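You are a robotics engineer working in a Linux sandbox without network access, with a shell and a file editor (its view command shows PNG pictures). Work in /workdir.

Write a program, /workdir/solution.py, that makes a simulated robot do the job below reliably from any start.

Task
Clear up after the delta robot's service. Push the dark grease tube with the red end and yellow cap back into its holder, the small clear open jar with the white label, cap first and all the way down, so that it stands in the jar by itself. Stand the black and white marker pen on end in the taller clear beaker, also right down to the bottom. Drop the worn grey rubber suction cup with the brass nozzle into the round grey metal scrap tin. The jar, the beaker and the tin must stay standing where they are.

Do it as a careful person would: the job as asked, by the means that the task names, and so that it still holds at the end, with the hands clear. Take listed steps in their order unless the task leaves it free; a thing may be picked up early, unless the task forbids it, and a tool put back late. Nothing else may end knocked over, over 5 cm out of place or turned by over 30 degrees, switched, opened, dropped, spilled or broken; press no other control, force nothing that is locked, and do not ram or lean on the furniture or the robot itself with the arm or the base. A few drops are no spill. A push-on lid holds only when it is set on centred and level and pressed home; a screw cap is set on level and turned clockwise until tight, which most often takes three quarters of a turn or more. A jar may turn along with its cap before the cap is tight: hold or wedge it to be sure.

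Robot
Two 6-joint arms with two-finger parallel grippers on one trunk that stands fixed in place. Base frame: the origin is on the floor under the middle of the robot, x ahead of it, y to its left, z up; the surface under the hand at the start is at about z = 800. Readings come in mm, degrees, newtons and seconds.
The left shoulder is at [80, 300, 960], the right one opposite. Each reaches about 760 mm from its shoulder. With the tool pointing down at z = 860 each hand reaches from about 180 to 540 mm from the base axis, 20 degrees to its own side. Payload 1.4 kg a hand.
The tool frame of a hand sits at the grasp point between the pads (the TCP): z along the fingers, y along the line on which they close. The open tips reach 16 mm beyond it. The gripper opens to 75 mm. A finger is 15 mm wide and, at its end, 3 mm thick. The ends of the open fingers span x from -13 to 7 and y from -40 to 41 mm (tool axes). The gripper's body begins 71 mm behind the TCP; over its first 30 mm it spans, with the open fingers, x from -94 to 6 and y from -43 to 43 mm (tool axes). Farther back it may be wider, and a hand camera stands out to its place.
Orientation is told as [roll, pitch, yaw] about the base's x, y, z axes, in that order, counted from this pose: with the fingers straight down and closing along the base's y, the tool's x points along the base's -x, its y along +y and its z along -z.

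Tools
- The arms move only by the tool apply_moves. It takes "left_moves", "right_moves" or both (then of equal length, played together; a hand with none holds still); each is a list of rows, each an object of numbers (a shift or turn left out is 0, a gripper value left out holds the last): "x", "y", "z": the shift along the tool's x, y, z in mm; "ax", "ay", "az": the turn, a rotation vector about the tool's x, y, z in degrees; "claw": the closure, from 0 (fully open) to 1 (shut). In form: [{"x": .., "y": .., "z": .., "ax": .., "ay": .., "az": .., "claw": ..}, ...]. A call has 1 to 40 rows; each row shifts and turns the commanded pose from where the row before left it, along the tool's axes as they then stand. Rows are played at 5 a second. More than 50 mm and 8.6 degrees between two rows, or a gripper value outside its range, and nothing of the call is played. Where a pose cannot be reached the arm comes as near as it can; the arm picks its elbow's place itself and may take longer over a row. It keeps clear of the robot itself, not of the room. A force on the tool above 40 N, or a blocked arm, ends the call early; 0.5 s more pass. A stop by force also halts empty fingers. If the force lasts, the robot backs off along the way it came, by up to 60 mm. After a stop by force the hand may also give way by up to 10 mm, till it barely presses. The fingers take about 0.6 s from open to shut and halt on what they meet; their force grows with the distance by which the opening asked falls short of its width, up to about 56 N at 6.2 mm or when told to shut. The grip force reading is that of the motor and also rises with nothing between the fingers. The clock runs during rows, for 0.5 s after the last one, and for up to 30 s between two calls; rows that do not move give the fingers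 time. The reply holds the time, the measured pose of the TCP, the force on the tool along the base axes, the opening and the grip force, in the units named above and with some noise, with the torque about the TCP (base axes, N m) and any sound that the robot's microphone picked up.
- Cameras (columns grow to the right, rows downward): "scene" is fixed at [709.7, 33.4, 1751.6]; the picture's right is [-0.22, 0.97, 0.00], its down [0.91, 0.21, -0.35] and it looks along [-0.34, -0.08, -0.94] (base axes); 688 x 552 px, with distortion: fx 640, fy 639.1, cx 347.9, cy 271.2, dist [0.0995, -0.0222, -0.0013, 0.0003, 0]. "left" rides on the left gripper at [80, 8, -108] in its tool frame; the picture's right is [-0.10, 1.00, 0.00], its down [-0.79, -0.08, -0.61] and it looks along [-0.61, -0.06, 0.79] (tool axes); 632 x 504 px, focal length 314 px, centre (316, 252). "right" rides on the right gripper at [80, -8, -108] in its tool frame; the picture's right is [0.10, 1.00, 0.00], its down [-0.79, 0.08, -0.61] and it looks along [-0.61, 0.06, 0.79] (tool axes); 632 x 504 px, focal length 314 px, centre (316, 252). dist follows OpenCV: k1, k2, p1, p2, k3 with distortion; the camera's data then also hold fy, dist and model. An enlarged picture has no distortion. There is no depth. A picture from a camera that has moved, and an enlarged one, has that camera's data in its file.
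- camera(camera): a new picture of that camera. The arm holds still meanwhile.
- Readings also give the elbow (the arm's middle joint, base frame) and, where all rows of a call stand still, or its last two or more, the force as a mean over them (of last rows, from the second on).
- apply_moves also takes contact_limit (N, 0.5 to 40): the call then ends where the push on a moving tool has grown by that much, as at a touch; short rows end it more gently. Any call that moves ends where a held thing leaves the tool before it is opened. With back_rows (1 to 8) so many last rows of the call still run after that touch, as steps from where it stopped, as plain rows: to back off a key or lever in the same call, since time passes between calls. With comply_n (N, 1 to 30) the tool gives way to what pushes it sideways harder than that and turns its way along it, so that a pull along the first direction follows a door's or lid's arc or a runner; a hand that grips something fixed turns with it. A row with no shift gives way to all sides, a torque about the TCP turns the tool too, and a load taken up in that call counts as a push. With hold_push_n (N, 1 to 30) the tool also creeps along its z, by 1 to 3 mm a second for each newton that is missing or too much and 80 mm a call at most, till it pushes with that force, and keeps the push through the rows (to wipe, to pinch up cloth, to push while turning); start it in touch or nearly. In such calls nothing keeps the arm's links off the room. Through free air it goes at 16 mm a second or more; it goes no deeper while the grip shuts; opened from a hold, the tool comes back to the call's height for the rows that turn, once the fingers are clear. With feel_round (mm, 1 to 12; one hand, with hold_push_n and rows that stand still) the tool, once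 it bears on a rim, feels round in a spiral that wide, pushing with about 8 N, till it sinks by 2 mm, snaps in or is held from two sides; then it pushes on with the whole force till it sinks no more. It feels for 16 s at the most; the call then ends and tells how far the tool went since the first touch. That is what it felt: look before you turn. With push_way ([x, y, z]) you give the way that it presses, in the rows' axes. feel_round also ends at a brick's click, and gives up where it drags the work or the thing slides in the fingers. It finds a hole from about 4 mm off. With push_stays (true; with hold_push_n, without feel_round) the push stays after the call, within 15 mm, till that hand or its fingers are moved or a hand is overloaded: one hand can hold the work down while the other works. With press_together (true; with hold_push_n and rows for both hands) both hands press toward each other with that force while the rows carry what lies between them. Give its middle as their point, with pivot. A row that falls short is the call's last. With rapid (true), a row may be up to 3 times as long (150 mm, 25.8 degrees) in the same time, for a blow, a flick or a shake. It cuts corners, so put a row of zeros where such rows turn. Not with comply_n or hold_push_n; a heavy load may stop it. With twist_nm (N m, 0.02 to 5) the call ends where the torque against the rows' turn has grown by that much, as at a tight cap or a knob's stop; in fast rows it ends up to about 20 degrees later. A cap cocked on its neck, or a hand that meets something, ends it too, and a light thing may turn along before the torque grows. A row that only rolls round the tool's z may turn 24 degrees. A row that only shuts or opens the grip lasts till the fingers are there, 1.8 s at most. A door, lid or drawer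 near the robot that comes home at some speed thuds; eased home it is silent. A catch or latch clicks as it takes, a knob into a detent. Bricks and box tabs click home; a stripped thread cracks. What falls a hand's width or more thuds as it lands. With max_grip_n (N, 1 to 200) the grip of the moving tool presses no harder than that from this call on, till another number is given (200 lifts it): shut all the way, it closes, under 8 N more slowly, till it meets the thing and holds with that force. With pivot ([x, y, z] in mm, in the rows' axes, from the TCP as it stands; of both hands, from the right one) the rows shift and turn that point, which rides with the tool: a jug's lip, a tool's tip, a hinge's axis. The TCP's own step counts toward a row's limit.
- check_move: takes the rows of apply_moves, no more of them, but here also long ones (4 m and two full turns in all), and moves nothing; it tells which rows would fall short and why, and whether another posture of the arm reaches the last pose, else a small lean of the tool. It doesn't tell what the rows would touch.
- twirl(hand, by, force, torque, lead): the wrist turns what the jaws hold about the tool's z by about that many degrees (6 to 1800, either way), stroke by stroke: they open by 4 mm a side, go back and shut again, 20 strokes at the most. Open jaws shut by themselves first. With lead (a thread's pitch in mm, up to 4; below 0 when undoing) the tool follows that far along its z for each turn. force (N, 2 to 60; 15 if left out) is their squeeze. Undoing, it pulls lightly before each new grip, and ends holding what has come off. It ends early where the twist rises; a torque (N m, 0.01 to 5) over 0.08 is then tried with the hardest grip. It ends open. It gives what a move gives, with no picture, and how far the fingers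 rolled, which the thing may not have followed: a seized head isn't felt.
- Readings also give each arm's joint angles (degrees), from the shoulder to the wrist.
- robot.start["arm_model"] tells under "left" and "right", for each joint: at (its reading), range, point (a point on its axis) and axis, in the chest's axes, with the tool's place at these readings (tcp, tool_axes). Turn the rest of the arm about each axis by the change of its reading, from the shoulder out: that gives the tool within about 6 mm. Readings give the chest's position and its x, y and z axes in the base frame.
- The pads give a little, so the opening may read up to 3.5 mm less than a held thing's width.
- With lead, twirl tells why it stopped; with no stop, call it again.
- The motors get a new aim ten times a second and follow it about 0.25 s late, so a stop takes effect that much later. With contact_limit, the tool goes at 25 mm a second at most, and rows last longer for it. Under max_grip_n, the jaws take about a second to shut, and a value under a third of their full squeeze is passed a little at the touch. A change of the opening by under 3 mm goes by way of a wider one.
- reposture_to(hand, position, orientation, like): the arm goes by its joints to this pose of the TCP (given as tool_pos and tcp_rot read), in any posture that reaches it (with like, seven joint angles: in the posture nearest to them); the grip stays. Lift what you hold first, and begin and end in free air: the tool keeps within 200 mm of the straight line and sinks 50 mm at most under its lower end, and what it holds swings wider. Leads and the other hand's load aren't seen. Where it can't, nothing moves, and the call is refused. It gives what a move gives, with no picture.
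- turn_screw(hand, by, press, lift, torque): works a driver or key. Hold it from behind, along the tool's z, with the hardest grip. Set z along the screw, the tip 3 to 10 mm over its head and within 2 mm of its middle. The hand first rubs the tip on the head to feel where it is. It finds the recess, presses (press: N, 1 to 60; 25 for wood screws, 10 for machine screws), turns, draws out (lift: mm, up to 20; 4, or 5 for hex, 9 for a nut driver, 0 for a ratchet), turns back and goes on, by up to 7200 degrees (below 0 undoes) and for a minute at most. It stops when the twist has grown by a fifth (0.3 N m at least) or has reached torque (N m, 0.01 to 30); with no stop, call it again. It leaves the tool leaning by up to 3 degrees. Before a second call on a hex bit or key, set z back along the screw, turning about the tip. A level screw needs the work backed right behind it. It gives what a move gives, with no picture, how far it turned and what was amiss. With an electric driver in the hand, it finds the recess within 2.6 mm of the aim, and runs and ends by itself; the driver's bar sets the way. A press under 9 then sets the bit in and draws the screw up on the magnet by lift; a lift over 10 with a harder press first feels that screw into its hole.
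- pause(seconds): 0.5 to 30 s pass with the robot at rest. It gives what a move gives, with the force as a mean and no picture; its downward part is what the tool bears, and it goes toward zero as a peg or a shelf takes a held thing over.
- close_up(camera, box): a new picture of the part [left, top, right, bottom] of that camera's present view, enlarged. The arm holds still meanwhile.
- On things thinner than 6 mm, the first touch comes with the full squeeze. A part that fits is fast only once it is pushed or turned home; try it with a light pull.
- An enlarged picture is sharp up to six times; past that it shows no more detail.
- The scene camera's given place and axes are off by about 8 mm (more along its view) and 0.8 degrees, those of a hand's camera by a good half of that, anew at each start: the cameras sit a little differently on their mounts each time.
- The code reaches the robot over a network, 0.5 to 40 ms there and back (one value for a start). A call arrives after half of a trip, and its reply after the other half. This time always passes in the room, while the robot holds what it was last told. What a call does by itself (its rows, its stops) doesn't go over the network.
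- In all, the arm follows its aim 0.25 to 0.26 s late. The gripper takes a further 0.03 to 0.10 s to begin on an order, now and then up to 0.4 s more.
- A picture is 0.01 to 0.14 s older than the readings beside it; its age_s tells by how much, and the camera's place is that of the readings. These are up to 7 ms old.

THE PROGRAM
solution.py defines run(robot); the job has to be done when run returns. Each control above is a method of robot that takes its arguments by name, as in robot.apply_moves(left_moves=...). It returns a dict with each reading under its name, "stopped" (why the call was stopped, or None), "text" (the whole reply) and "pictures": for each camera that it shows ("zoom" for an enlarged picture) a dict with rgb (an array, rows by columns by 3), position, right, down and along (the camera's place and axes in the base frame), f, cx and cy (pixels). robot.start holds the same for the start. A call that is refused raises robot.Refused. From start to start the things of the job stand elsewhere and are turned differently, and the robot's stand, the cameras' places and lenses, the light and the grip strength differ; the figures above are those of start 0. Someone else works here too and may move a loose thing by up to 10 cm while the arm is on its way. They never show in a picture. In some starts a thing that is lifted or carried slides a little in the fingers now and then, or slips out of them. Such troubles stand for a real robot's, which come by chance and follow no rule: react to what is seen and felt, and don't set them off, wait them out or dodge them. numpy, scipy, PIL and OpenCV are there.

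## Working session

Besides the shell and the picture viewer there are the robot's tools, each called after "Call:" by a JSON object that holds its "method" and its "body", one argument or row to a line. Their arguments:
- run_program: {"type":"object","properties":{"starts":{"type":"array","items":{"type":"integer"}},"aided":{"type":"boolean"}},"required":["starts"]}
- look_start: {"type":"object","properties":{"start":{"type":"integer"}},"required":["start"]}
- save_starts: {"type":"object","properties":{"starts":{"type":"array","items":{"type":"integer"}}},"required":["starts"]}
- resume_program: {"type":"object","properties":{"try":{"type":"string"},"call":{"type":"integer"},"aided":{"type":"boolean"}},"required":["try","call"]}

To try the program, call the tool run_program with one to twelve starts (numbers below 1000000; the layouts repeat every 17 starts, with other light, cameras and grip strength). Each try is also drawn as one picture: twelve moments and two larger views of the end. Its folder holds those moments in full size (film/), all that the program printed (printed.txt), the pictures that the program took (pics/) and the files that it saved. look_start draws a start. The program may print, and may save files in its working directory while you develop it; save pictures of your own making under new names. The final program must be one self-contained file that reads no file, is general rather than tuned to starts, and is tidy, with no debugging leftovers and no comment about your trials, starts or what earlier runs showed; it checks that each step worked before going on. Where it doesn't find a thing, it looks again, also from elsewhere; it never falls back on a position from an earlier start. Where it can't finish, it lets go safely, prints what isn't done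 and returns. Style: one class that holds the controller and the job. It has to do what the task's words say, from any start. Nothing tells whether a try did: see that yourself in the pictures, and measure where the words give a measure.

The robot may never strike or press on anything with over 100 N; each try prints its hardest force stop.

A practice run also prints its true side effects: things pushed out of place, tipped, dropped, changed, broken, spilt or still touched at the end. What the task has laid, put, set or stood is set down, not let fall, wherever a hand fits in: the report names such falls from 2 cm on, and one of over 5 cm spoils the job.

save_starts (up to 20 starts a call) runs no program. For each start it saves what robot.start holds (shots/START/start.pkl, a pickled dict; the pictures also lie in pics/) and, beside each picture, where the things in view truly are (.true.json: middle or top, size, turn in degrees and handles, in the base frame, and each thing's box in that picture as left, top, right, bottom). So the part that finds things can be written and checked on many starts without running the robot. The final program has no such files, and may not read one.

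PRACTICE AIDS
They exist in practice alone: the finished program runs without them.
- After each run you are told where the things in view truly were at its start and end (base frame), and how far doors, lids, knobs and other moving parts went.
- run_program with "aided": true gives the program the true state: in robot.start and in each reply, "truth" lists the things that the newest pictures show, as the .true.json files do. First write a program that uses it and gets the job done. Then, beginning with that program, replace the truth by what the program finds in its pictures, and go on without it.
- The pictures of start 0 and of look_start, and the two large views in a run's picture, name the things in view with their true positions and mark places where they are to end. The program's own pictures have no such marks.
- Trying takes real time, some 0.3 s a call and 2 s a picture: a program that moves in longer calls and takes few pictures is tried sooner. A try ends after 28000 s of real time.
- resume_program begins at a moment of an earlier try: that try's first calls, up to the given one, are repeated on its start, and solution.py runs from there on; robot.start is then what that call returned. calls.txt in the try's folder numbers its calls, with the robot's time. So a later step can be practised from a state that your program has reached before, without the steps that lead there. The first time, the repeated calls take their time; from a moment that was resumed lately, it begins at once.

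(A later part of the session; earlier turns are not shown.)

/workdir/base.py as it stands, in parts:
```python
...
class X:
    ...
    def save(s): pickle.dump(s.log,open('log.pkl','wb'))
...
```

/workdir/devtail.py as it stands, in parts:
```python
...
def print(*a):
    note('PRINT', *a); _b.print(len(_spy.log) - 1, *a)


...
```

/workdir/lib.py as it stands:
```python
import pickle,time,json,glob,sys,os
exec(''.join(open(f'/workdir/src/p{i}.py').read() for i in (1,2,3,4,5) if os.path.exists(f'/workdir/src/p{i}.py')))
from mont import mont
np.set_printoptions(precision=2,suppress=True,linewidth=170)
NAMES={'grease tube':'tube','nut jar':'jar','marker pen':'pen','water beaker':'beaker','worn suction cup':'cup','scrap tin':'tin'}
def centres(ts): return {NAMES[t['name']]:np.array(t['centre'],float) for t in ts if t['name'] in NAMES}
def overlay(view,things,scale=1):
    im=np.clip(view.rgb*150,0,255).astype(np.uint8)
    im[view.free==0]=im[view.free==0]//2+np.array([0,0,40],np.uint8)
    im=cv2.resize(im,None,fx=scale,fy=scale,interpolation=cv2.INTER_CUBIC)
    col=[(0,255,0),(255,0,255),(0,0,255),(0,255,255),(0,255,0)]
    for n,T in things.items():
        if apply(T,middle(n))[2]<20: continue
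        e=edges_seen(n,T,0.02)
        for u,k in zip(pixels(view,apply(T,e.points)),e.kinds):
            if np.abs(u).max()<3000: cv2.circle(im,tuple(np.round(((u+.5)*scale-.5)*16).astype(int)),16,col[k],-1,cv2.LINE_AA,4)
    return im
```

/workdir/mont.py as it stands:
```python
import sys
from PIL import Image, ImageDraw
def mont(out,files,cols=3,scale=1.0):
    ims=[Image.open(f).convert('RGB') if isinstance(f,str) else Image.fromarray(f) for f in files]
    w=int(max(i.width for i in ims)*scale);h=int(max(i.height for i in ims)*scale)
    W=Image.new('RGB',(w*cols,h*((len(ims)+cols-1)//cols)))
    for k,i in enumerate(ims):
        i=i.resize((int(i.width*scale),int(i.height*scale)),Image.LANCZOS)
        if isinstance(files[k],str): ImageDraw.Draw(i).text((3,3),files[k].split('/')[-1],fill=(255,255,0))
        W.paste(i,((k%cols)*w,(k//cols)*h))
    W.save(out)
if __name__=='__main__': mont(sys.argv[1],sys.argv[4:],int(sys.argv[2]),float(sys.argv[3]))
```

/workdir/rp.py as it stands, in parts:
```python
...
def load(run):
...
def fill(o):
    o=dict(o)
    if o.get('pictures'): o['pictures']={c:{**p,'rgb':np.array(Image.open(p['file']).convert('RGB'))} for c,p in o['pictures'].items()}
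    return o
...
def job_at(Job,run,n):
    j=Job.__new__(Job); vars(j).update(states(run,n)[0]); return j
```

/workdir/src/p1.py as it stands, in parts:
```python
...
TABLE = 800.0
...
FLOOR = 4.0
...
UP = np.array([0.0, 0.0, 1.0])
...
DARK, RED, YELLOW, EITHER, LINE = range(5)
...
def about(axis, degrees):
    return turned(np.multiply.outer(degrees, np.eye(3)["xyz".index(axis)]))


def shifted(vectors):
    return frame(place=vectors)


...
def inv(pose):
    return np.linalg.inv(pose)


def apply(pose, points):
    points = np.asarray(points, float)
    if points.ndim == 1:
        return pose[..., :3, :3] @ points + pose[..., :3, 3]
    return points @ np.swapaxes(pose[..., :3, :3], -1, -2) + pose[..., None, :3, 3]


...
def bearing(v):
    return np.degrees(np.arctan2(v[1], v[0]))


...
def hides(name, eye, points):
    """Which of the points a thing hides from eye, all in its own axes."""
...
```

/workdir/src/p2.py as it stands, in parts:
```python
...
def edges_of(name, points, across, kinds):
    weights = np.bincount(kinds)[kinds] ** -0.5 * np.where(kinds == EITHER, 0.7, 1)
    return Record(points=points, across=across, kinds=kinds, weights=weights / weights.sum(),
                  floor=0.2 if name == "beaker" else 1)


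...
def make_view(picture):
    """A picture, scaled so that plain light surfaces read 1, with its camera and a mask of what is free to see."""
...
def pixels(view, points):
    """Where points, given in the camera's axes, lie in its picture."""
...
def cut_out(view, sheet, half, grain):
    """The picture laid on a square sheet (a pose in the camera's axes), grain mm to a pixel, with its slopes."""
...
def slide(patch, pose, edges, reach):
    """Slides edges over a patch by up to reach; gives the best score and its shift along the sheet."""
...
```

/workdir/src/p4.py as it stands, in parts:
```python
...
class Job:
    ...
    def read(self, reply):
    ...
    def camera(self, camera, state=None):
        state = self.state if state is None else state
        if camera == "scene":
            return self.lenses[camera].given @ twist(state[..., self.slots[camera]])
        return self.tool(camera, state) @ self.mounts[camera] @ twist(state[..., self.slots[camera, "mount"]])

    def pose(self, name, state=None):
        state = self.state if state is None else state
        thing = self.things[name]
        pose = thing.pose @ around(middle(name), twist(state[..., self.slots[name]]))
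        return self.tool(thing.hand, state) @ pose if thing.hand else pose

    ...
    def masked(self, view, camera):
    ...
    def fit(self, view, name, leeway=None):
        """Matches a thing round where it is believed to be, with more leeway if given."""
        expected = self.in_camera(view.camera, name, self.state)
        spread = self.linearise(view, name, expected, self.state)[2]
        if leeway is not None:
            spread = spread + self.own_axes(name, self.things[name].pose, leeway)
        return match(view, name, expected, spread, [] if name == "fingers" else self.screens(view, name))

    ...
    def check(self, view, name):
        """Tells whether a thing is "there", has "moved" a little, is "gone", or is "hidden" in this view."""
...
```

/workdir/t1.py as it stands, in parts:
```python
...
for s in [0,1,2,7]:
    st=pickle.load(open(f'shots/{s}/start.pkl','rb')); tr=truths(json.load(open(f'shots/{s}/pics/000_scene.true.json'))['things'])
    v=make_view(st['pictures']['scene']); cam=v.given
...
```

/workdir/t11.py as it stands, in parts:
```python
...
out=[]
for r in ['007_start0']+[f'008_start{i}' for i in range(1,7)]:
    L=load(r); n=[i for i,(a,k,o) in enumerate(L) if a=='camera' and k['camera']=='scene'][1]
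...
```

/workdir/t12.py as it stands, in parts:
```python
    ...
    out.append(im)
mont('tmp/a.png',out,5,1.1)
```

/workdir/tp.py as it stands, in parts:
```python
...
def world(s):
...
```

Call:
{"method": "run_program", "body": {
  "starts": [8],
  "aided": true
}}

```text
start 8: the program ran to its end; ended at 124 s after 108 calls; force stops 0; side effects: water beaker tipped; water beaker was pushed out of place; picture: runs/009_start8/film.png
truly, at the start (base frame, mm): grease tube middle [420.0, 250.0, 875.0], turned -90.0 degrees; nut jar middle [480.0, 120.0, 834.0], turned -90.0 degrees; worn suction cup middle [478.0, -81.0, 823.0], turned 115.0 degrees; scrap tin middle [579.0, 2.0, 830.0], turned -174.0 degrees; marker pen middle [370.0, -20.0, 809.0], turned -90.0 degrees; water beaker middle [577.0, -124.0, 850.0], turned -123.0 degrees; out key middle [530.0, -335.0, 867.0], slid to -0.0 (shut 0.0, open 4.0); down key middle [538.0, -242.0, 867.0], slid to -0.0 (shut 0.0, open 4.0); jog-left key middle [574.0, -292.0, 867.0], slid to -0.0 (shut 0.0, open 4.0); home key middle [538.0, -430.0, 867.0], slid to -0.0 (shut 0.0, open 4.0); up key middle [608.0, -242.0, 867.0], slid to -0.0 (shut 0.0, open 4.0); cycle stop key middle [538.0, -485.0, 867.0], slid to -0.0 (shut 0.0, open 4.0); turn key middle [602.0, -430.0, 867.0], slid to -0.0 (shut 0.0, open 4.0); start key middle [602.0, -485.0, 867.0], slid to -0.0 (shut 0.0, open 4.0); reset key middle [538.0, -540.0, 867.0], slid to -0.0 (shut 0.0, open 4.0); sample tile middle [590.0, 235.0, 809.0], turned -89.0 degrees
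truly, at the end (base frame, mm): grease tube middle [420.0, 250.0, 875.0], turned -90.0 degrees; nut jar middle [480.0, 120.0, 834.0], turned -90.0 degrees; worn suction cup middle [496.0, -130.0, 823.0], turned 115.0 degrees; scrap tin middle [579.0, 2.0, 830.0], turned -174.0 degrees; marker pen middle [370.0, -20.0, 809.0], turned -90.0 degrees; water beaker middle [626.0, -132.0, 834.0], turned -91.0 degrees; down key middle [538.0, -242.0, 867.0], slid to -0.0 (shut 0.0, open 4.0); tile chip middle [579.0, -20.0, 809.0], turned -174.0 degrees; tile chip middle [580.0, 2.0, 809.0], turned -174.0 degrees; up key middle [608.0, -242.0, 867.0], slid to -0.0 (shut 0.0, open 4.0); tile chip middle [580.0, 23.0, 809.0], turned -174.0 degrees; jog-left key middle [574.0, -292.0, 867.0], slid to -0.0 (shut 0.0, open 4.0); out key middle [530.0, -335.0, 867.0], slid to -0.0 (shut 0.0, open 4.0); in key middle [616.0, -335.0, 867.0], slid to -0.0 (shut 0.0, open 4.0); jog-right key middle [574.0, -378.0, 867.0], slid to -0.0 (shut 0.0, open 4.0); home key middle [538.0, -430.0, 867.0], slid to -0.0 (shut 0.0, open 4.0)
truly, parts that move: out key slides from 0 (shut) to 4 (open) mm: -0 at the start, -0 to -0 on the way, -0 at the end; down key slides from 0 (shut) to 4 (open) mm: -0 at the start, -0 to -0 on the way, -0 at the end; jog-left key slides from 0 (shut) to 4 (open) mm: -0 at the start, -0 to -0 on the way, -0 at the end; home key slides from 0 (shut) to 4 (open) mm: -0 at the start, -0 to -0 on the way, -0 at the end; up key slides from 0 (shut) to 4 (open) mm: -0 at the start, -0 to -0 on the way, -0 at the end; cycle stop key slides from 0 (shut) to 4 (open) mm: -0 at the start, -0 to -0 on the way, -0 at the end; turn key slides from 0 (shut) to 4 (open)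 mm: -0 at the start, -0 to -0 on the way, -0 at the end; start key slides from 0 (shut) to 4 (open) mm: -0 at the start, -0 to -0 on the way, -0 at the end
32 hold 56 tips z 839.0 gap 16.8 [480.0, -86.0, 823.0] 1
45 hold 52 tips z 835.1 gap 18.2 [481.0, -91.0, 823.0] 0
58 hold 48 tips z 829.2 gap 21.2 [484.0, -99.0, 823.0] 0
68 hold 43 tips z 827.8 gap 21.8 [486.0, -105.0, 823.0] 0
81 hold 38 tips z 824.0 gap 41.0 [489.0, -116.0, 823.0] 0
94 hold 32 tips z 797.7 gap 48.8 [490.0, -120.0, 823.0] 0
107 hold 24 tips z 810.5 gap 45.8 [496.0, -130.0, 823.0] 0
calls 109 cpu 13
```

```bash
cd /workdir && sed -n '28,135p' runs/009_start8/notes.txt | cut -c1-210
```

```text
#12 camera {'camera': 'left'}
     learn left jar 0.70/1.00 tin 0.85/1.00 cup 0.58/1.00 pen 0.78/1.00 tube 0.70/0.86 beaker 0.44/0.93
#13 camera {'camera': 'right'}
     learn right jar 0.60/1.00 tin 0.79/0.88 cup 0.78/1.00 pen 0.87/1.00 tube 0.72/1.00 beaker 0.70/1.00
#14 move right 15 rows t 19.8 pos [468.4 -93.2 925.2] F [-9.8 -7.4 -3.5] gap 70.0 0.1  
     reached right off [ 0.6 -2.5 -3.  -0.2 -0.2 -0.1] lead [-0.6  2.   2.6  0.2  0.2  0.1]
#15 camera {'camera': 'right'}
     learn right jar 0.82/1.00 tin 0.68/0.70 pen 0.87/0.58 beaker 0.65/0.71
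     check right there cup 0.84/1.00 cup+ 0.84/1.00 err [-0.3  6.1 -0. ] tilt 0/0
#16 move right 3 rows t 21.5 pos [472.1 -90.9 924.4] F [-4.7 -2.6 -0.9] gap 70.0 0.1  
#17 move right 2 rows t 22.4 pos [471.9 -91.1 924.4] F [-3.5 -2.1 -1.4] gap 70.0 0.0  
     reached right off [-0.9  0.1  0.6  0.1  0.1  0. ] lead [ 1.   1.4  1.2 -0.1  0.1 -0.3]
#18 camera {'camera': 'right'}
     learn right jar 0.80/1.00 tin 0.65/0.71 pen 0.87/0.55 beaker 0.66/0.72
     check right there cup 0.82/1.00 cup+ 0.81/1.00 err [ 0.1  6.  -0. ] tilt 0/0
#19 move right 6 rows t 24.4 pos [478.3 -87.4 892.4] F [2.3 1.5 1.2] gap 70.0 0.1  
#20 move right 2 rows t 25.4 pos [476.7 -89.  883.1] F [-0.5 -0.2  0.4] gap 70.0 0.0  
#21 move right 2 rows t 26.3 pos [477.3 -88.9 884.6] F [-5.4 -2.6 -1.4] gap 70.0 0.0  
#22 move right 2 rows t 27.2 pos [478.5 -88.5 884.7] F [-6.5 -2.1 -1.3] gap 70.0 0.1  
     reached right off [-0.6  0.3  1.1  0.1  0.1 -0.2] lead [ 0.4 -0.7  2.4  0.1  0.1  0.1]
#23 camera {'camera': 'right'}
     learn right jar 0.85/0.88 tin 0.66/0.66 pen 0.78/0.25 beaker 0.55/0.58
     check right there cup 0.78/1.00 cup+ 0.81/1.00 err [ 0.4  5.7 -0. ] tilt 0/0
#24 move right 5 rows t 29.1 pos [484.2 -86.5 862.9] F [-7.8 -4.5 -0.3] gap 70.0 0.0  
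#25 move right 2 rows t 30.1 pos [484.4 -87.9 860.8] F [0.4 1.  1.7] gap 70.0 0.1  
     reached right off [-1.1  0.1 -0.1  0.1 -0.1  0.2] lead [ 2.4 -2.3  4.3  0.1  0.5 -0.2]
#26 camera {'camera': 'right'}
     learn right jar 0.82/0.60 tin 0.67/0.61 beaker 0.46/0.59
     check right there cup 0.81/1.00 cup+ 0.80/1.00 err [ 0.3  5.4 -0. ] tilt 0/0
#27 move right 3 rows t 31.7 pos [483.5 -90.2 859.5] F [-5.7 -2.2 -0.1] gap 70.0 0.1  
#28 move right 2 rows t 32.6 pos [484.4 -89.4 859.6] F [4.4 2.7 1.9] gap 70.0 0.1  
#29 move right 2 rows t 33.5 pos [483.  -89.6 858.9] F [5.8 2.8 1.9] gap 70.0 0.0  
#30 move right 2 rows t 34.5 pos [483.  -89.5 858.8] F [5.1 1.8 0.3] gap 70.0 0.1  
     reached right off [ 0.9 -0.   1.8  0.   0.2 -0. ] lead [ 0.4 -1.4 -1.7 -0.3 -0.   0.3]
#31 move right 4 rows t 39.4 pos [482.  -87.8 858.8] F [4.5 1.9 0.1] gap 16.8 12.7  
#32 camera {'camera': 'right'}
PRINT hold 56 tips z 839.0 gap 16.8 [480.0, -86.0, 823.0] 1
#33 move right 4 rows t 42.0 pos [481.4 -86.8 858.8] F [-1.3  0.6 -0.2] gap 69.5 0.0  
#34 camera {'camera': 'right'}
     learn right jar 0.82/0.63 tin 0.64/0.62 beaker 0.47/0.57
     check right moved cup 0.16/1.00 cup+ 0.76/1.00 err [0.6 6.  0. ] tilt 0/0
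#35 move right 3 rows t 43.5 pos [487.4 -95.2 858.5] F [5.1 3.1 1.5] gap 69.5 0.1  
#36 move right 2 rows t 44.5 pos [485.3 -95.2 857.5] F [4.4 2.6 1.7] gap 69.5 0.1  
#37 move right 2 rows t 45.4 pos [483.8 -94.8 856.4] F [5.6 2.8 0.5] gap 69.5 0.1  
#38 move right 2 rows t 46.3 pos [484.1 -94.3 856.1] F [3.5 2.  1.1] gap 69.5 0.0  
     reached right off [ 0.8 -0.7  0.7  0.1 -0.1  0.2] lead [ 0.2  1.5 -2.  -0.4 -0.   0.2]
#39 camera {'camera': 'right'}
     learn right jar 0.79/0.53 tin 0.68/0.57 beaker 0.40/0.48
     check right there cup 0.79/1.00 cup+ 0.79/1.00 err [0.6 5.9 0.1] tilt 0/0
#40 move right 3 rows t 47.9 pos [483.3 -93.8 857.3] F [-4.  -1.7 -0.7] gap 69.5 0.0  
#41 move right 2 rows t 48.8 pos [485.6 -92.2 861.6] F [-4.4 -2.3 -0.8] gap 69.5 0.1  
#42 move right 2 rows t 49.7 pos [485.1 -91.9 858.9] F [1.4 1.  1.5] gap 69.5 0.0  
#43 move right 2 rows t 50.6 pos [484.5 -92.  857.9] F [-1.  -0.7  0.7] gap 69.5 0.0  
     reached right off [-0.8  0.7 -0.7 -0.2 -0.2 -0. ] lead [ 3.3  0.5  4.3 -0.   0.7 -0.1]
#44 move right 4 rows t 55.6 pos [482.5 -91.3 855. ] F [-2.9 -1.8  0.5] gap 18.2 13.7  
#45 camera {'camera': 'right'}
PRINT hold 52 tips z 835.1 gap 18.2 [481.0, -91.0, 823.0] 0
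#46 move right 4 rows t 57.4 pos [482.8 -91.8 855.1] F [-0.8 -0.3  0.2] gap 70.2 0.1  
#47 camera {'camera': 'right'}
     learn right jar 0.80/0.57 tin 0.66/0.59 beaker 0.14/0.51
     check right moved cup 0.07/1.00 cup+ 0.74/1.00 err [0.4 5.1 0.2] tilt 1/0
#48 move right 3 rows t 58.9 pos [485.9 -94.6 854.5] F [3.7 2.1 1.9] gap 70.2 0.0  
#49 move right 2 rows t 59.8 pos [485.6 -97.5 851.9] F [2.6 1.4 0.7] gap 70.2 0.0  
#50 move right 2 rows t 60.7 pos [ 483.9 -101.5  852.2] F [-3.5 -0.9 -0.2] gap 70.2 0.1  
#51 move right 2 rows t 61.6 pos [ 485.8 -100.4  854.1] F [-5.6 -3.  -0.4] gap 70.2 0.1  
     reached right off [ 0.3 -1.9 -1.3 -0.1  0.2  0.1] lead [-0.3 -0.2  2.8 -0.2  0.1  0.2]
#52 camera {'camera': 'right'}
     learn right jar 0.75/0.47 tin 0.64/0.53 beaker 0.19/0.35
     check right there cup 0.80/1.00 cup+ 0.80/1.00 err [0.5 4.7 0.3] tilt 1/0
#53 move right 3 rows t 63.1 pos [486.  -99.1 854.4] F [-5.  -3.  -0.7] gap 70.2 0.0  
#54 move right 2 rows t 64.0 pos [488.6 -98.2 854.4] F [0.9 0.2 1.9] gap 70.2 0.1  
#55 move right 2 rows t 64.9 pos [488.1 -98.8 853.9] F [4.3 1.6 3.1] gap 70.2 0.1  
#56 move right 2 rows t 65.8 pos [ 484.  -101.3  851.8] F [-0.9 -0.7  0.3] gap 70.2 0.0  
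     reached right off [ 2.6 -1.1  0.8  0.4  0.5  0. ] lead [ 2.5  0.6  4.2 -0.1  0.7  0.1]
#57 move right 4 rows t 70.4 pos [ 482.6 -100.8  848.9] F [-3.4 -1.   0.5] gap 21.2 10.8  
#58 camera {'camera': 'right'}
PRINT hold 48 tips z 829.2 gap 21.2 [484.0, -99.0, 823.0] 0
#59 move right 4 rows t 72.2 pos [ 483.  -100.6  848.9] F [1.6 1.7 0.9] gap 70.0 0.0  
#60 camera {'camera': 'right'}
     learn right jar 0.73/0.45 tin 0.63/0.53 beaker 0.16/0.30
     check right moved cup 0.04/1.00 cup+ 0.76/1.00 err [-0.1  5.2  0.5] tilt 1/0
#61 move right 3 rows t 73.7 pos [ 485.6 -105.   848.8] F [-5.  -1.4 -0.5] gap 70.0 0.0  
#62 move right 2 rows t 74.6 pos [ 491.7 -106.4  848.6] F [7.7 4.1 2.6] gap 70.0 0.1  
#63 move right 2 rows t 75.6 pos [ 490.8 -106.6  847.9] F [1.  0.3 1.6] gap 70.0 0.0  
#64 move right 2 rows t 76.5 pos [ 489.2 -107.2  848.5] F [1.1 1.2 0.7] gap 70.0 0.1  
     reached right off [-0.9 -0.8 -0.1  0.2 -0.2 -0.1] lead [ 5.8 -0.4  1.  -0.4  1.2  0.3]
#65 camera {'camera': 'right'}
     learn right jar 0.72/0.37 tin 0.61/0.48 beaker 0.03/0.23
     check right there cup 0.78/1.00 cup+ 0.79/1.00 err [-0.2  5.   0.6] tilt 1/0
#66 move right 3 rows t 78.0 pos [ 488.7 -107.4  848.6] F [5.7 2.8 3.4] gap 70.0 0.0  
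     reached right off [-0.6 -0.3 -0.2  0.2 -0.1 -0.1] lead [ 5.9  0.1  0.9 -0.6  1.3  0.3]
#67 move right 4 rows t 82.6 pos [ 483.2 -107.8  847.7] F [0.7 1.  0.4] gap 21.8 13.8  
#68 camera {'camera': 'right'}
PRINT hold 43 tips z 827.8 gap 21.8 [486.0, -105.0, 823.0] 0
#69 move right 4 rows t 84.4 pos [ 483.2 -107.8  847.6] F [0.2 0.7 0.6] gap 69.5 0.1  
#70 camera {'camera': 'right'}
     learn right jar 0.74/0.42 tin 0.61/0.48 beaker 0.02/0.25
     check right moved cup 0.06/1.00 cup+ 0.75/1.00 err [0.4 4.7 0.7] tilt 1/0
#71 move right 3 rows t 86.0 pos [ 489.5 -111.1  846.7] F [-2.9 -0.5  1.6] gap 69.5 0.0  
#72 move right 2 rows t 86.9 pos [ 493.3 -112.9  846.2] F [0.6 1.1 2.5] gap 69.5 0.0  
#73 move right 2 rows t 87.8 pos [ 494.4 -112.9  845.4] F [4.  1.9 2.4] gap 69.5 0.1  
#74 move right 2 rows t 88.7 pos [ 491.1 -114.3  845.5] F [-7.  -2.6  1.5] gap 69.5 0.1  
     reached right off [-0.6 -1.  -2.2  0.3 -0.3 -0.1] lead [ 8.5 -1.7  9.4 -0.   2.1  0.2]
#75 camera {'camera': 'right'}
     learn right jar 0.70/0.30 tin 0.61/0.44 beaker 0.02/0.23
     check right there cup 0.81/1.00 cup+ 0.81/1.00 err [0.2 4.8 0.7] tilt 1/0
#76 move right 3 rows t 90.2 pos [ 491.6 -114.1  845.5] F [-5.5 -2.3  2.2] gap 69.5 0.1  
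#77 move right 2 rows t 91.1 pos [ 492.7 -113.   845.2] F [-0.3  0.2  4.5] gap 69.5 0.1  
```

View /workdir/runs/009_start8/film.png

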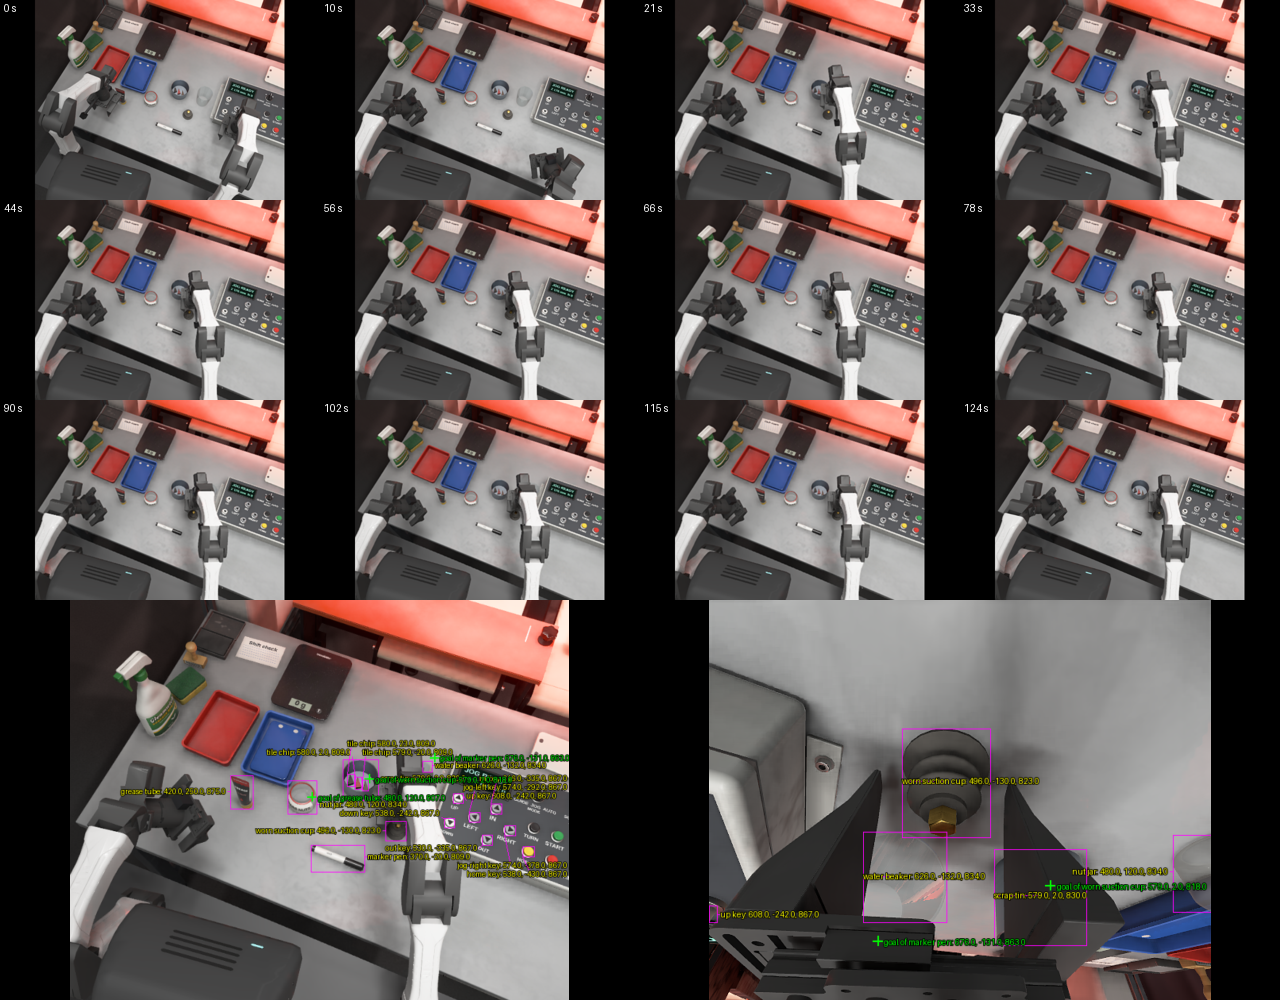

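```bash
cd /workdir && cat > t13.py <<'EOF'
from lib import *
from rp import *
for r in ['008_start6','008_start2','008_start1']:
    L=load(r); n=[i for i,(a,k,o) in enumerate(L) if a=='camera' and k['camera']=='scene' and o['right_tool_pos'][0]<300 and o['left_tool_pos'][0]<300][3]
    j=job_at(Job,r,n)
    v=j.masked(make_view(fill(L[n][2])['pictures']['scene']),'scene')
    cam=j.camera('scene')
    print(r,n,j.pose('cup')[:3,3])
    for H in (858,862,866):
      x, y = np.array([460,-420])[:, None, None] + 1.0 * np.mgrid[:300, :300]
      where = pixels(v, apply(inv(cam), np.stack([x, y, np.full(x.shape, H)], -1))).astype(np.float32)
      g=cv2.remap(v.rgb.mean(2),where,None,cv2.INTER_CUBIC)
      a=np.median(g[:,60:150],1); b=np.median(g[50:250],0)
      da,db=np.gradient(a),np.gradient(b)
      print(H,'x inner',460+25+da[25:50].argmin(),460+250+da[250:280].argmax(),'ridge',460+20+a[20:50].argmax(),460+250+a[250:285].argmax(),'y inner',-420+150+db[150:175].argmax(),'ridge',-420+150+b[150:175].argmax())
EOF
time python3 t13.py
```

```text
Traceback (most recent call last):
  File "/workdir/t13.py", line 4, in <module>
    L=load(r); n=[i for i,(a,k,o) in enumerate(L) if a=='camera' and k['camera']=='scene' and o['right_tool_pos'][0]<300 and o['left_tool_pos'][0]<300][3]
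                                                                                              ~^^^^^^^^^^^^^^^^^^
KeyError: 'right_tool_pos'

real	0m0.773s
user	0m0.729s
sys	0m0.079s
```

```bash
cd /workdir && cat >> rp.py <<'EOF'
def surveys(run):
    import re
    t=open(f'runs/{run}/notes.txt').read()
    return [int(m) for m in re.findall(r"#(\d+) camera \{'camera': 'scene'\}\n\s+check scene \w+ jar",t)]
EOF
sed -i "s/L=load(r); n=.*/L=load(r); n=surveys(r)[2]/" t13.py && time python3 t13.py
```

```text
008_start6 101 [ 597.12 -211.83  800.06]
858 x inner 491 730 ridge 488 732 y inner -263 ridge -261
862 x inner 490 728 ridge 488 731 y inner -262 ridge -259
866 x inner 489 727 ridge 487 729 y inner -260 ridge -258
008_start2 101 [ 562.06 -183.76  800.15]
858 x inner 493 733 ridge 490 735 y inner -259 ridge -257
862 x inner 491 730 ridge 488 733 y inner -258 ridge -256
866 x inner 490 728 ridge 487 730 y inner -257 ridge -254
008_start1 92 [ 474.16 -230.14  800.11]
858 x inner 493 733 ridge 491 735 y inner -259 ridge -257
862 x inner 492 731 ridge 490 734 y inner -259 ridge -256
866 x inner 492 729 ridge 489 732 y inner -258 ridge -256
real	0m51.183s
user	0m50.742s
sys	0m0.815s
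```

```bash
cd /workdir && cat > t14.py <<'EOF'
from tp import *
PANEL = Record(width=239, height=62, rim=7)
def panel_in(view, camera):
    sheet = inv(camera) @ shifted([600, -260, TABLE + PANEL.height])
    steps, half = np.linspace(-1, 1, 30), PANEL.width / 2
    points = np.concatenate([np.c_[half * steps, 0 * steps], *(np.c_[half * side + 0 * steps, 80 * (steps - 1)] for side in (1, -1))])
    inward = np.repeat([[0, -1], [-1, 0], [1, 0]], len(steps), 0)
    points, across = (np.pad(np.concatenate(a), ((0, 0), (0, 1))) for a in ([points, points - PANEL.rim * inward], [inward, -inward]))
    edges = edges_of("panel", points, across, np.full(len(points), DARK))
    patch = cut_out(view, sheet, 340, 2.0)
    fits = [(*slide(patch, sheet @ about("z", turn), edges, 160), turn) for turn in range(-4, 5)]
    score, shift, turn = max(fits, key=lambda fit: fit[0])
    return score, camera @ sheet @ shifted(shift) @ about("z", turn)
for s in range(37):
    j,v=world(s)
    for n in list(j.things): j.check(v,n)
    t=json.load(open(f'shots/{s}/pics/000_scene.true.json'))['things']
    k=[x['centre'] for x in t if x['name']=='up key']
    t0=time.time(); sc,P=panel_in(v,j.camera('scene'))
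    print(s,round(sc,2),P[:2,3]-np.array(k[0][:2])-[2.5,33] if k else P[:2,3],round(bearing(P[:3,0])),round(time.time()-t0,2))
EOF
time python3 t14.py
```

```text
0 0.92 [ 1.5 -3. ] 0 0.07
1 0.69 [-2.5 -3. ] 0 0.07
2 0.69 [-2.5 -1. ] -1 0.08
3 0.6 [-0.5 -3. ] 0 0.04
4 0.65 [-2.5 -1. ] -1 0.04
5 0.8 [ 1.5 -1. ] 0 0.07
6 0.7 [-4.5 -3. ] 0 0.07
7 0.72 [ 1.5 -1. ] 0 0.06
8 0.73 [-2.5 -3. ] 0 0.05
9 0.69 [-2.5  1. ] 0 0.04
10 0.64 [-2.5 -1. ] -1 0.05
11 0.66 [-2.5 -3. ] 0 0.05
12 0.77 [ 1.5 -3. ] 0 0.04
13 0.72 [-2.5 -1. ] -1 0.04
14 0.51 [-2.5 -1. ] 0 0.05
15 0.86 [ 1.5 -3. ] 0 0.06
16 0.76 [-0.5 -1. ] 0 0.06
17 0.64 [-0.5 -1. ] 1 0.05
18 0.79 [ 1.5 -1. ] 0 0.06
19 0.69 [-4.5 -3. ] 0 0.05
20 0.66 [-2.5 -3. ] 0 0.05
21 0.72 [ 1.5 -1. ] 0 0.04
22 0.94 [ 1.5 -3. ] 0 0.05
23 0.71 [1.5 1. ] 0 0.06
24 0.64 [-2.5 -3. ] 0 0.07
25 0.57 [-2.5 -3. ] -1 0.07
26 0.62 [-4.5 -3. ] 0 0.06
27 0.75 [ 1.5 -1. ] -1 0.06
28 0.76 [-2.5 -3. ] 0 0.05
29 0.94 [ 1.5 -3. ] 0 0.06
30 0.64 [-0.5 -1. ] 0 0.06
31 0.53 [-4.5 -1. ] 0 0.07
32 0.89 [ 1.5 -3. ] 0 0.06
33 0.65 [-4.5 -1. ] 0 0.07
34 0.69 [-4.5 -3. ] 0 0.06
35 0.84 [ 1.5 -1. ] 0 0.06
36 0.49 [-4.5 -1. ] -1 0.05
real	0m31.478s
user	0m31.374s
sys	0m0.316s
```

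```bash
cd /workdir && cat > t15.py <<'EOF'
from lib import *
from rp import *
import re
out=[]
for r in ['007_start0']+[f'008_start{i}' for i in range(1,6)]:
    L=load(r); t=open(f'runs/{r}/notes.txt').read()
    a=int(re.findall(r"#(\d+) close_up.*\n\s+confirm tin True",t)[0])
    k=t.index('RELEASE cup'); b=int(re.findall(r"#(\d+) close_up",t[k:])[0])
    print(r,a,b,L[a][1],L[b][1],re.findall('cands cup.*',t[k:])[:3])
    out+= [L[a][2]['pictures']['zoom']['file'],L[b][2]['pictures']['zoom']['file']]
mont('tmp/a.png',out,4,0.5)
EOF
python3 t15.py
```

```text
007_start0 7 143 {'camera': 'scene', 'box': [218, 375, 385, 509]} {'camera': 'scene', 'box': [218, 373, 383, 506]} ['cands cup [(0.87, 664, -76, 814), (0.77, 661, -60, 830), (0.77, 663, -61, 845), (0.73, 670, -65, 832)]']
008_start1 7 137 {'camera': 'scene', 'box': [404, 94, 542, 204]} {'camera': 'scene', 'box': [403, 96, 541, 206]} ['cands cup [(0.55, 728, -108, 835)]']
008_start2 7 142 {'camera': 'scene', 'box': [193, 146, 330, 256]} {'camera': 'scene', 'box': [194, 150, 332, 260]} ['cands cup [(0.45, 625, 50, 834), (0.43, 627, 56, 862), (0.41, 634, 54, 828)]']
008_start3 7 158 {'camera': 'scene', 'box': [361, 380, 499, 490]} {'camera': 'scene', 'box': [361, 380, 499, 490]} ['cands cup [(0.41, 704, -5, 850), (0.36, 699, -13, 843)]', 'cands cup []', 'cands cup []']
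008_start4 7 151 {'camera': 'scene', 'box': [313, 121, 451, 232]} {'camera': 'scene', 'box': [313, 125, 451, 235]} ['cands cup [(0.43, 637, -101, 835), (0.36, 664, -110, 781)]', 'cands cup []', 'cands cup []']
008_start5 7 167 {'camera': 'scene', 'box': [185, 391, 333, 510]} {'camera': 'scene', 'box': [184, 391, 333, 510]} ['cands cup [(0.79, 737, -74, 846), (0.75, 734, -80, 819), (0.74, 743, -75, 825), (0.73, 731, -74, 818)]', 'cands cup [(0.41, 722, -65, 842)]', 'cands cup [(0.36, 745, -74, 836)]']
```

View /workdir/tmp/a.png

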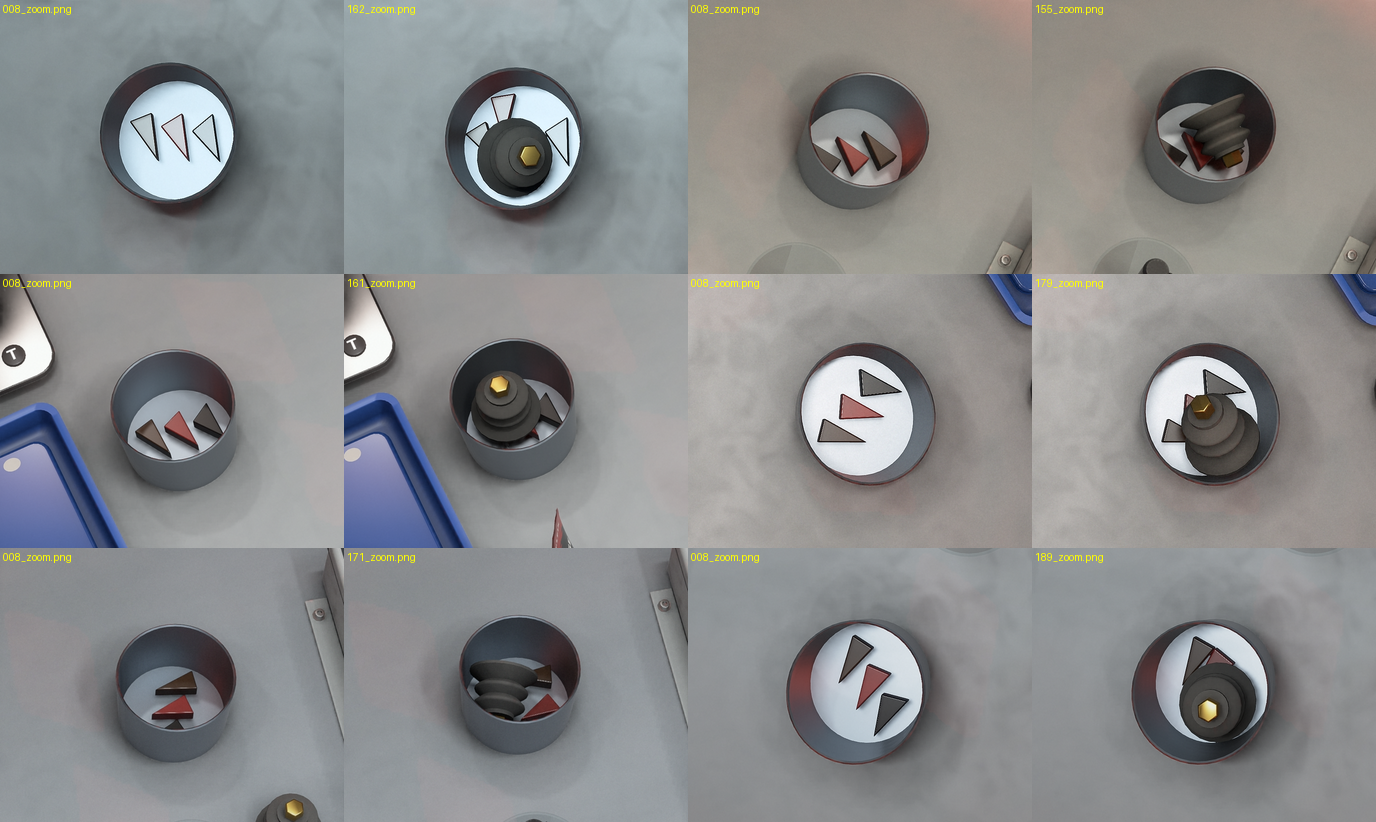

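```bash
cd /workdir && cat > t16.py <<'EOF'
from tp import *
from rp import *
import re
def dark_patch(view, camera, holder, thr):
    pose = inv(camera) @ holder
    patch = cut_out(view, pose @ shifted(UP * FLOOR), 70, 1.0)
    y, x = np.mgrid[-70:71, -70:71]
    floor = np.stack([x, y, np.full(x.shape, FLOOR)], -1).reshape(-1, 3)
    seen = (np.hypot(x, y) < 41) & ~hides("tin", inv(pose)[:3, 3], floor).reshape(x.shape) & (patch.free > 0)
    grey = patch.rgb.mean(2)
    dark = seen & (grey < thr * np.median(grey[np.hypot(x, y) > 65]))
    return round(float(cv2.distanceTransform(dark.astype(np.uint8), cv2.DIST_L2, 5).max()),1)
T=(0.5,0.6,0.7)
e=[]
for s in range(37):
    j,v=world(s)
    for n in list(j.things): j.check(v,n)
    e.append([dark_patch(v,j.camera('scene'),j.pose('tin'),t) for t in T])
print(np.array(e).T)
for r in ['007_start0']+[f'008_start{i}' for i in range(1,6)]:
    L=load(r); t=open(f'runs/{r}/notes.txt').read()
    k=t.index('RELEASE cup'); b=int(re.findall(r"#(\d+) close_up",t[k:])[0])
    j=job_at(Job,r,b-1); v=j.masked(make_view(fill(L[b][2])['pictures']['zoom']),'scene')
    print(r,[dark_patch(v,j.camera('scene'),j.pose('tin'),t) for t in T], j.fit(v,'tin').score)
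EOF
time python3 t16.py; for s in 3 4 5; do grep -B4 -A9 "left the tool" runs/008_start$s/notes.txt | cut -c1-200 | head -16; echo; done
```

```text
[[ 1.   3.2  5.4  1.   7.6  4.2  7.   1.   6.   6.   7.   6.4  1.   4.4  6.4  0.   5.   1.   1.   5.4  3.   1.   0.   1.   8.   5.4  4.4  1.   6.2  0.   5.8  2.8  0.
   5.8  7.  11.2  6.4]
 [ 1.   7.   7.   1.   8.8  6.   8.   1.   7.   7.   8.   8.   2.2  7.2  7.   0.   6.4  1.   1.   6.   3.2  1.   0.   1.   8.6  7.   6.4  1.   7.   0.   6.4  3.6  0.
   8.   7.6 13.   7. ]
 [ 1.   8.4  8.   4.  10.2  6.4  9.   1.   7.8  7.6  9.8  9.   5.   8.4  7.8  0.   6.4  2.   3.   6.4  3.6  1.   1.   1.4  9.   7.   8.   1.   7.4  1.   6.6  8.   1.
   8.6  8.  14.2  7.6]]
007_start0 [10.2, 15.0, 15.2] 0.5296314312354848
008_start1 [13.4, 23.8, 24.6] 0.639377465764176
008_start2 [14.0, 23.4, 23.8] 0.5389329063587216
008_start3 [8.6, 11.4, 21.6] 0.5502247447420808
008_start4 [8.8, 20.4, 21.2] 0.49924986070275434
008_start5 [10.6, 14.2, 14.8] 0.5871331521997625
#70 move right 5 rows t 88.6 pos [ 366.4 -120.9  842.2] F [-0.6 -1.3 -2.4] gap 19.2 26.7  
     reached right off [-3.  -4.3  9.8  1.5 -0.5  0.2] lead [ 2.9  3.1 -6.  -1.2  0.2 -0. ]
#71 camera {'camera': 'right'}
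     check right there pen 0.76/0.58 pen+ 0.78/0.59 err [6.3 1.2 0.7] tilt 91/2
#72 move right 40 rows t 91.3 pos [ 385.4 -111.1  896.8] F [3.4 2.1 1.6] gap 0.0 43.9 stopped in row 10 (right hand): the held thing left the tool; the commanded pose is now the measured one ['stopped
     reached right off [158.5  22.8 -52.4  47.   54.8  83.5] lead [-0.  0.  0.  0. -0.  0.]
PRINT TROUBLE the right arm did not get where it should: stopped in row 10 (right hand): the held thing left the tool; the commanded pose is now the measured one
#73 move right 8 rows t 93.5 pos [ 372.7 -121.8  951.6] F [ 0.4  1.  -1.7] gap 0.0 44.7  
     reached right off [-0.1 -5.2  9.   1.3 -0.2  0.3] lead [ 0.5  5.  -9.1 -1.4  0.2 -0.4]
#74 move right 22 rows t 98.5 pos [ 252.9 -277.8  996. ] F [1.8 1.  1.3] gap 74.8 0.0  
     reached right off [ 0.1 -1.   0.7  0.1  0.2  0.1] lead [-0.2  0.9 -0.6 -0.1 -0.2 -0.1]
#75 camera {'camera': 'scene'}
     check scene there jar 0.71/0.92 jar+ 0.71/0.92 err [ 5.2  2.8 -0.1] tilt 0/0
     check scene there tin 0.85/1.00 tin+ 0.85/1.00 err [7.7 3.6 0. ] tilt 0/0
     check scene there cup 0.70/1.00 cup+ 0.70/1.00 err [6.9 1.9 0.1] tilt 0/0
     cands pen [(0.78, 379, -73, 810), (0.73, 379, -73, 808), (0.44, 672, -354, 801)]

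#31 move left 5 rows t 38.1 pos [422.  196.  931.7] F [-2.  -0.4  0.6] gap 10.1 29.4  
     reached left off [ 5.1 -2.1  5.1  1.   0.1 -0.8] lead [-3.4  3.  -4.1 -0.8  0.1  0.8]
#32 camera {'camera': 'left'}
     check left gone tube 0.24/0.71 tube+ 0.47/0.75 err [ 7.7 16.9 26. ] tilt 1/0
#33 move left 21 rows t 40.5 pos [445.2 172.  999.1] F [ 1.4 -1.   1.7] gap 0.0 12.2 stopped in row 8 (left hand): the held thing left the tool; the commanded pose is now the measured one ['stopped in
     reached left off [ 65.1  74.1 -58.5  26.7   9.2  35.7] lead [ 0.  0.  0.  0. -0.  0.]
PRINT TROUBLE the left arm did not get where it should: stopped in row 8 (left hand): the held thing left the tool; the commanded pose is now the measured one
#34 move left 8 rows t 42.6 pos [ 437.5  199.5 1059.2] F [-4.9 -1.3 -3.2] gap 0.0 12.0  
     reached left off [ 0.5 -1.4 -1.2 -0.2  0.2  0.1] lead [-0.4  1.3  1.1  0.2 -0.2 -0.1]
#35 move left 12 rows t 45.6 pos [255.6 279.8 997.2] F [ 1.8 -1.4  1.8] gap 74.5 0.1  
     reached left off [-1.7  1.9 -0.7 -0.1 -0.1  0. ] lead [ 1.6 -2.1  0.7  0.1  0.1 -0. ]
#36 camera {'camera': 'scene'}
     check scene there jar 0.73/1.00 jar+ 0.73/1.00 err [ 6.6 -3.6 -0. ] tilt 0/0
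     check scene there tin 0.75/1.00 tin+ 0.77/1.00 err [ 7.7 -7.1  0.1] tilt 0/0
     check scene there cup 0.79/1.00 cup+ 0.78/1.00 err [ 5.  -6.2  0.1] tilt 0/0
     check scene there pen 0.77/1.00 pen+ 0.77/1.00 err [ 5.4 -3.4 -0.2] tilt 90/0

#69 move right 2 rows t 82.5 pos [ 371.5 -121.8  818. ] F [-3.1 -2.7  4.1] gap 50.2 0.1  
     reached right off [-0.1  0.2 -1.2  0.  -0.   0.1] lead [ 0.9 -2.   6.9  0.6  0.2 -0.1]
#70 move right 4 rows t 84.0 pos [ 372.1 -120.6  818. ] F [-1.5 -2.1  3.7] gap 30.0 0.1  
#71 move right 4 rows t 85.8 pos [ 372.5 -119.1  818.1] F [-3.  -2.3  2.6] gap 19.4 28.4  
#72 move right 5 rows t 88.2 pos [ 367.4 -120.   843.2] F [ 0.1 -1.  -0.4] gap 0.0 45.1 stopped in row 5 (right hand): the held thing left the tool; the commanded pose is now the measured one ['stoppe
     reached right off [-2.9 -5.5  9.6  1.7 -0.5  0.4] lead [ 0.  0.  0. -0.  0.  0.]
PRINT TROUBLE the right arm did not get where it should: stopped in row 5 (right hand): the held thing left the tool; the commanded pose is now the measured one
#73 move right 8 rows t 90.4 pos [ 367.7 -129.1  903.4] F [-0.9  0.7 -1.8] gap 0.0 44.4  
     reached right off [-0.9 -1.9  5.9  0.8 -0.3  0.2] lead [ 0.9  1.7 -5.9 -0.8  0.3 -0.2]
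#74 move right 27 rows t 96.4 pos [ 263.  -273.   999.7] F [0.8 0.1 1.6] gap 74.9 0.0  
     reached right off [-2.4 -0.9 -0.7  0.4 -0.   0.1] lead [ 2.1  1.   0.7 -0.4  0.  -0.1]
#75 camera {'camera': 'scene'}
     check scene there jar 0.72/0.98 jar+ 0.74/0.98 err [-4.8 -0.2 -0. ] tilt 0/0
     check scene there tin 0.75/1.00 tin+ 0.77/1.00 err [ 0.2 -1.9  0. ] tilt 0/0
     check scene there cup 0.89/1.00 cup+ 0.89/1.00 err [-1.6 -2.8  0.1] tilt 0/0
     cands pen [(0.73, 368, -73, 814), (0.67, 369, -73, 816), (0.46, 704, -371, 801)]

real	3m22.715s
user	3m20.206s
sys	0m3.399s
```

```bash
cd /workdir && sed -i 's/grey < thr \* np.median(grey\[np.hypot(x, y) > 65\])/grey < thr * (np.median(grey[np.hypot(x, y) > 65]) + np.percentile(np.r_[grey[seen],0], 90))/; s/T=(0.5,0.6,0.7)/T=(0.27,0.31,0.35)/' t16.py && time python3 t16.py; python3 -c "
from PIL import Image
import json
t=[x for x in json.load(open('shots/35/pics/000_scene.true.json'))['things'] if x['name']=='scrap tin'][0]
b=t['box']; Image.open('shots/35/pics/000_scene.png').crop((b[0]-40,b[1]-40,b[2]+40,b[3]+40)).resize((500,500),Image.BICUBIC).save('tmp/a.png')"
```

```text
[[ 1.   5.   6.6  4.   8.   6.4  7.6  1.   6.4  6.6  7.   7.8  3.6  5.4  7.   0.   6.4  2.   2.8  6.4  3.   1.   1.   1.4  8.4  7.   6.   1.   7.   1.   6.6  2.8  1.
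   7.8  7.6 12.2  7. ]
 [ 1.4  7.8  7.8  6.   8.8  7.   8.4  1.4  7.   7.4  7.8  8.6  8.   7.2  7.8  1.   6.6  2.2  6.2  6.4  3.6  1.4  1.   2.   8.8  7.   8.   1.   7.4  1.   6.6  4.2  1.
   8.4  8.  13.   7.2]
 [ 1.4  8.6  8.4  6.   9.8  7.   9.   1.4  7.8  8.   8.6  9.2 11.   8.4  8.   1.   7.   6.4  7.   7.   3.6  2.   1.   3.   9.   7.2  8.4  2.2  8.   1.   7.2  8.   1.
   8.8  8.2 14.8  7.8]]
007_start0 [15.2, 15.8, 16.0] 0.5296314312354848
008_start1 [14.2, 23.8, 24.4] 0.639377465764176
008_start2 [13.6, 20.0, 23.6] 0.5389329063587216
008_start3 [21.6, 24.0, 24.0] 0.5502247447420808
008_start4 [8.4, 9.8, 20.6] 0.49924986070275434
008_start5 [14.8, 17.2, 17.2] 0.5871331521997625
real	0m33.562s
user	0m32.086s
sys	0m1.652s
```

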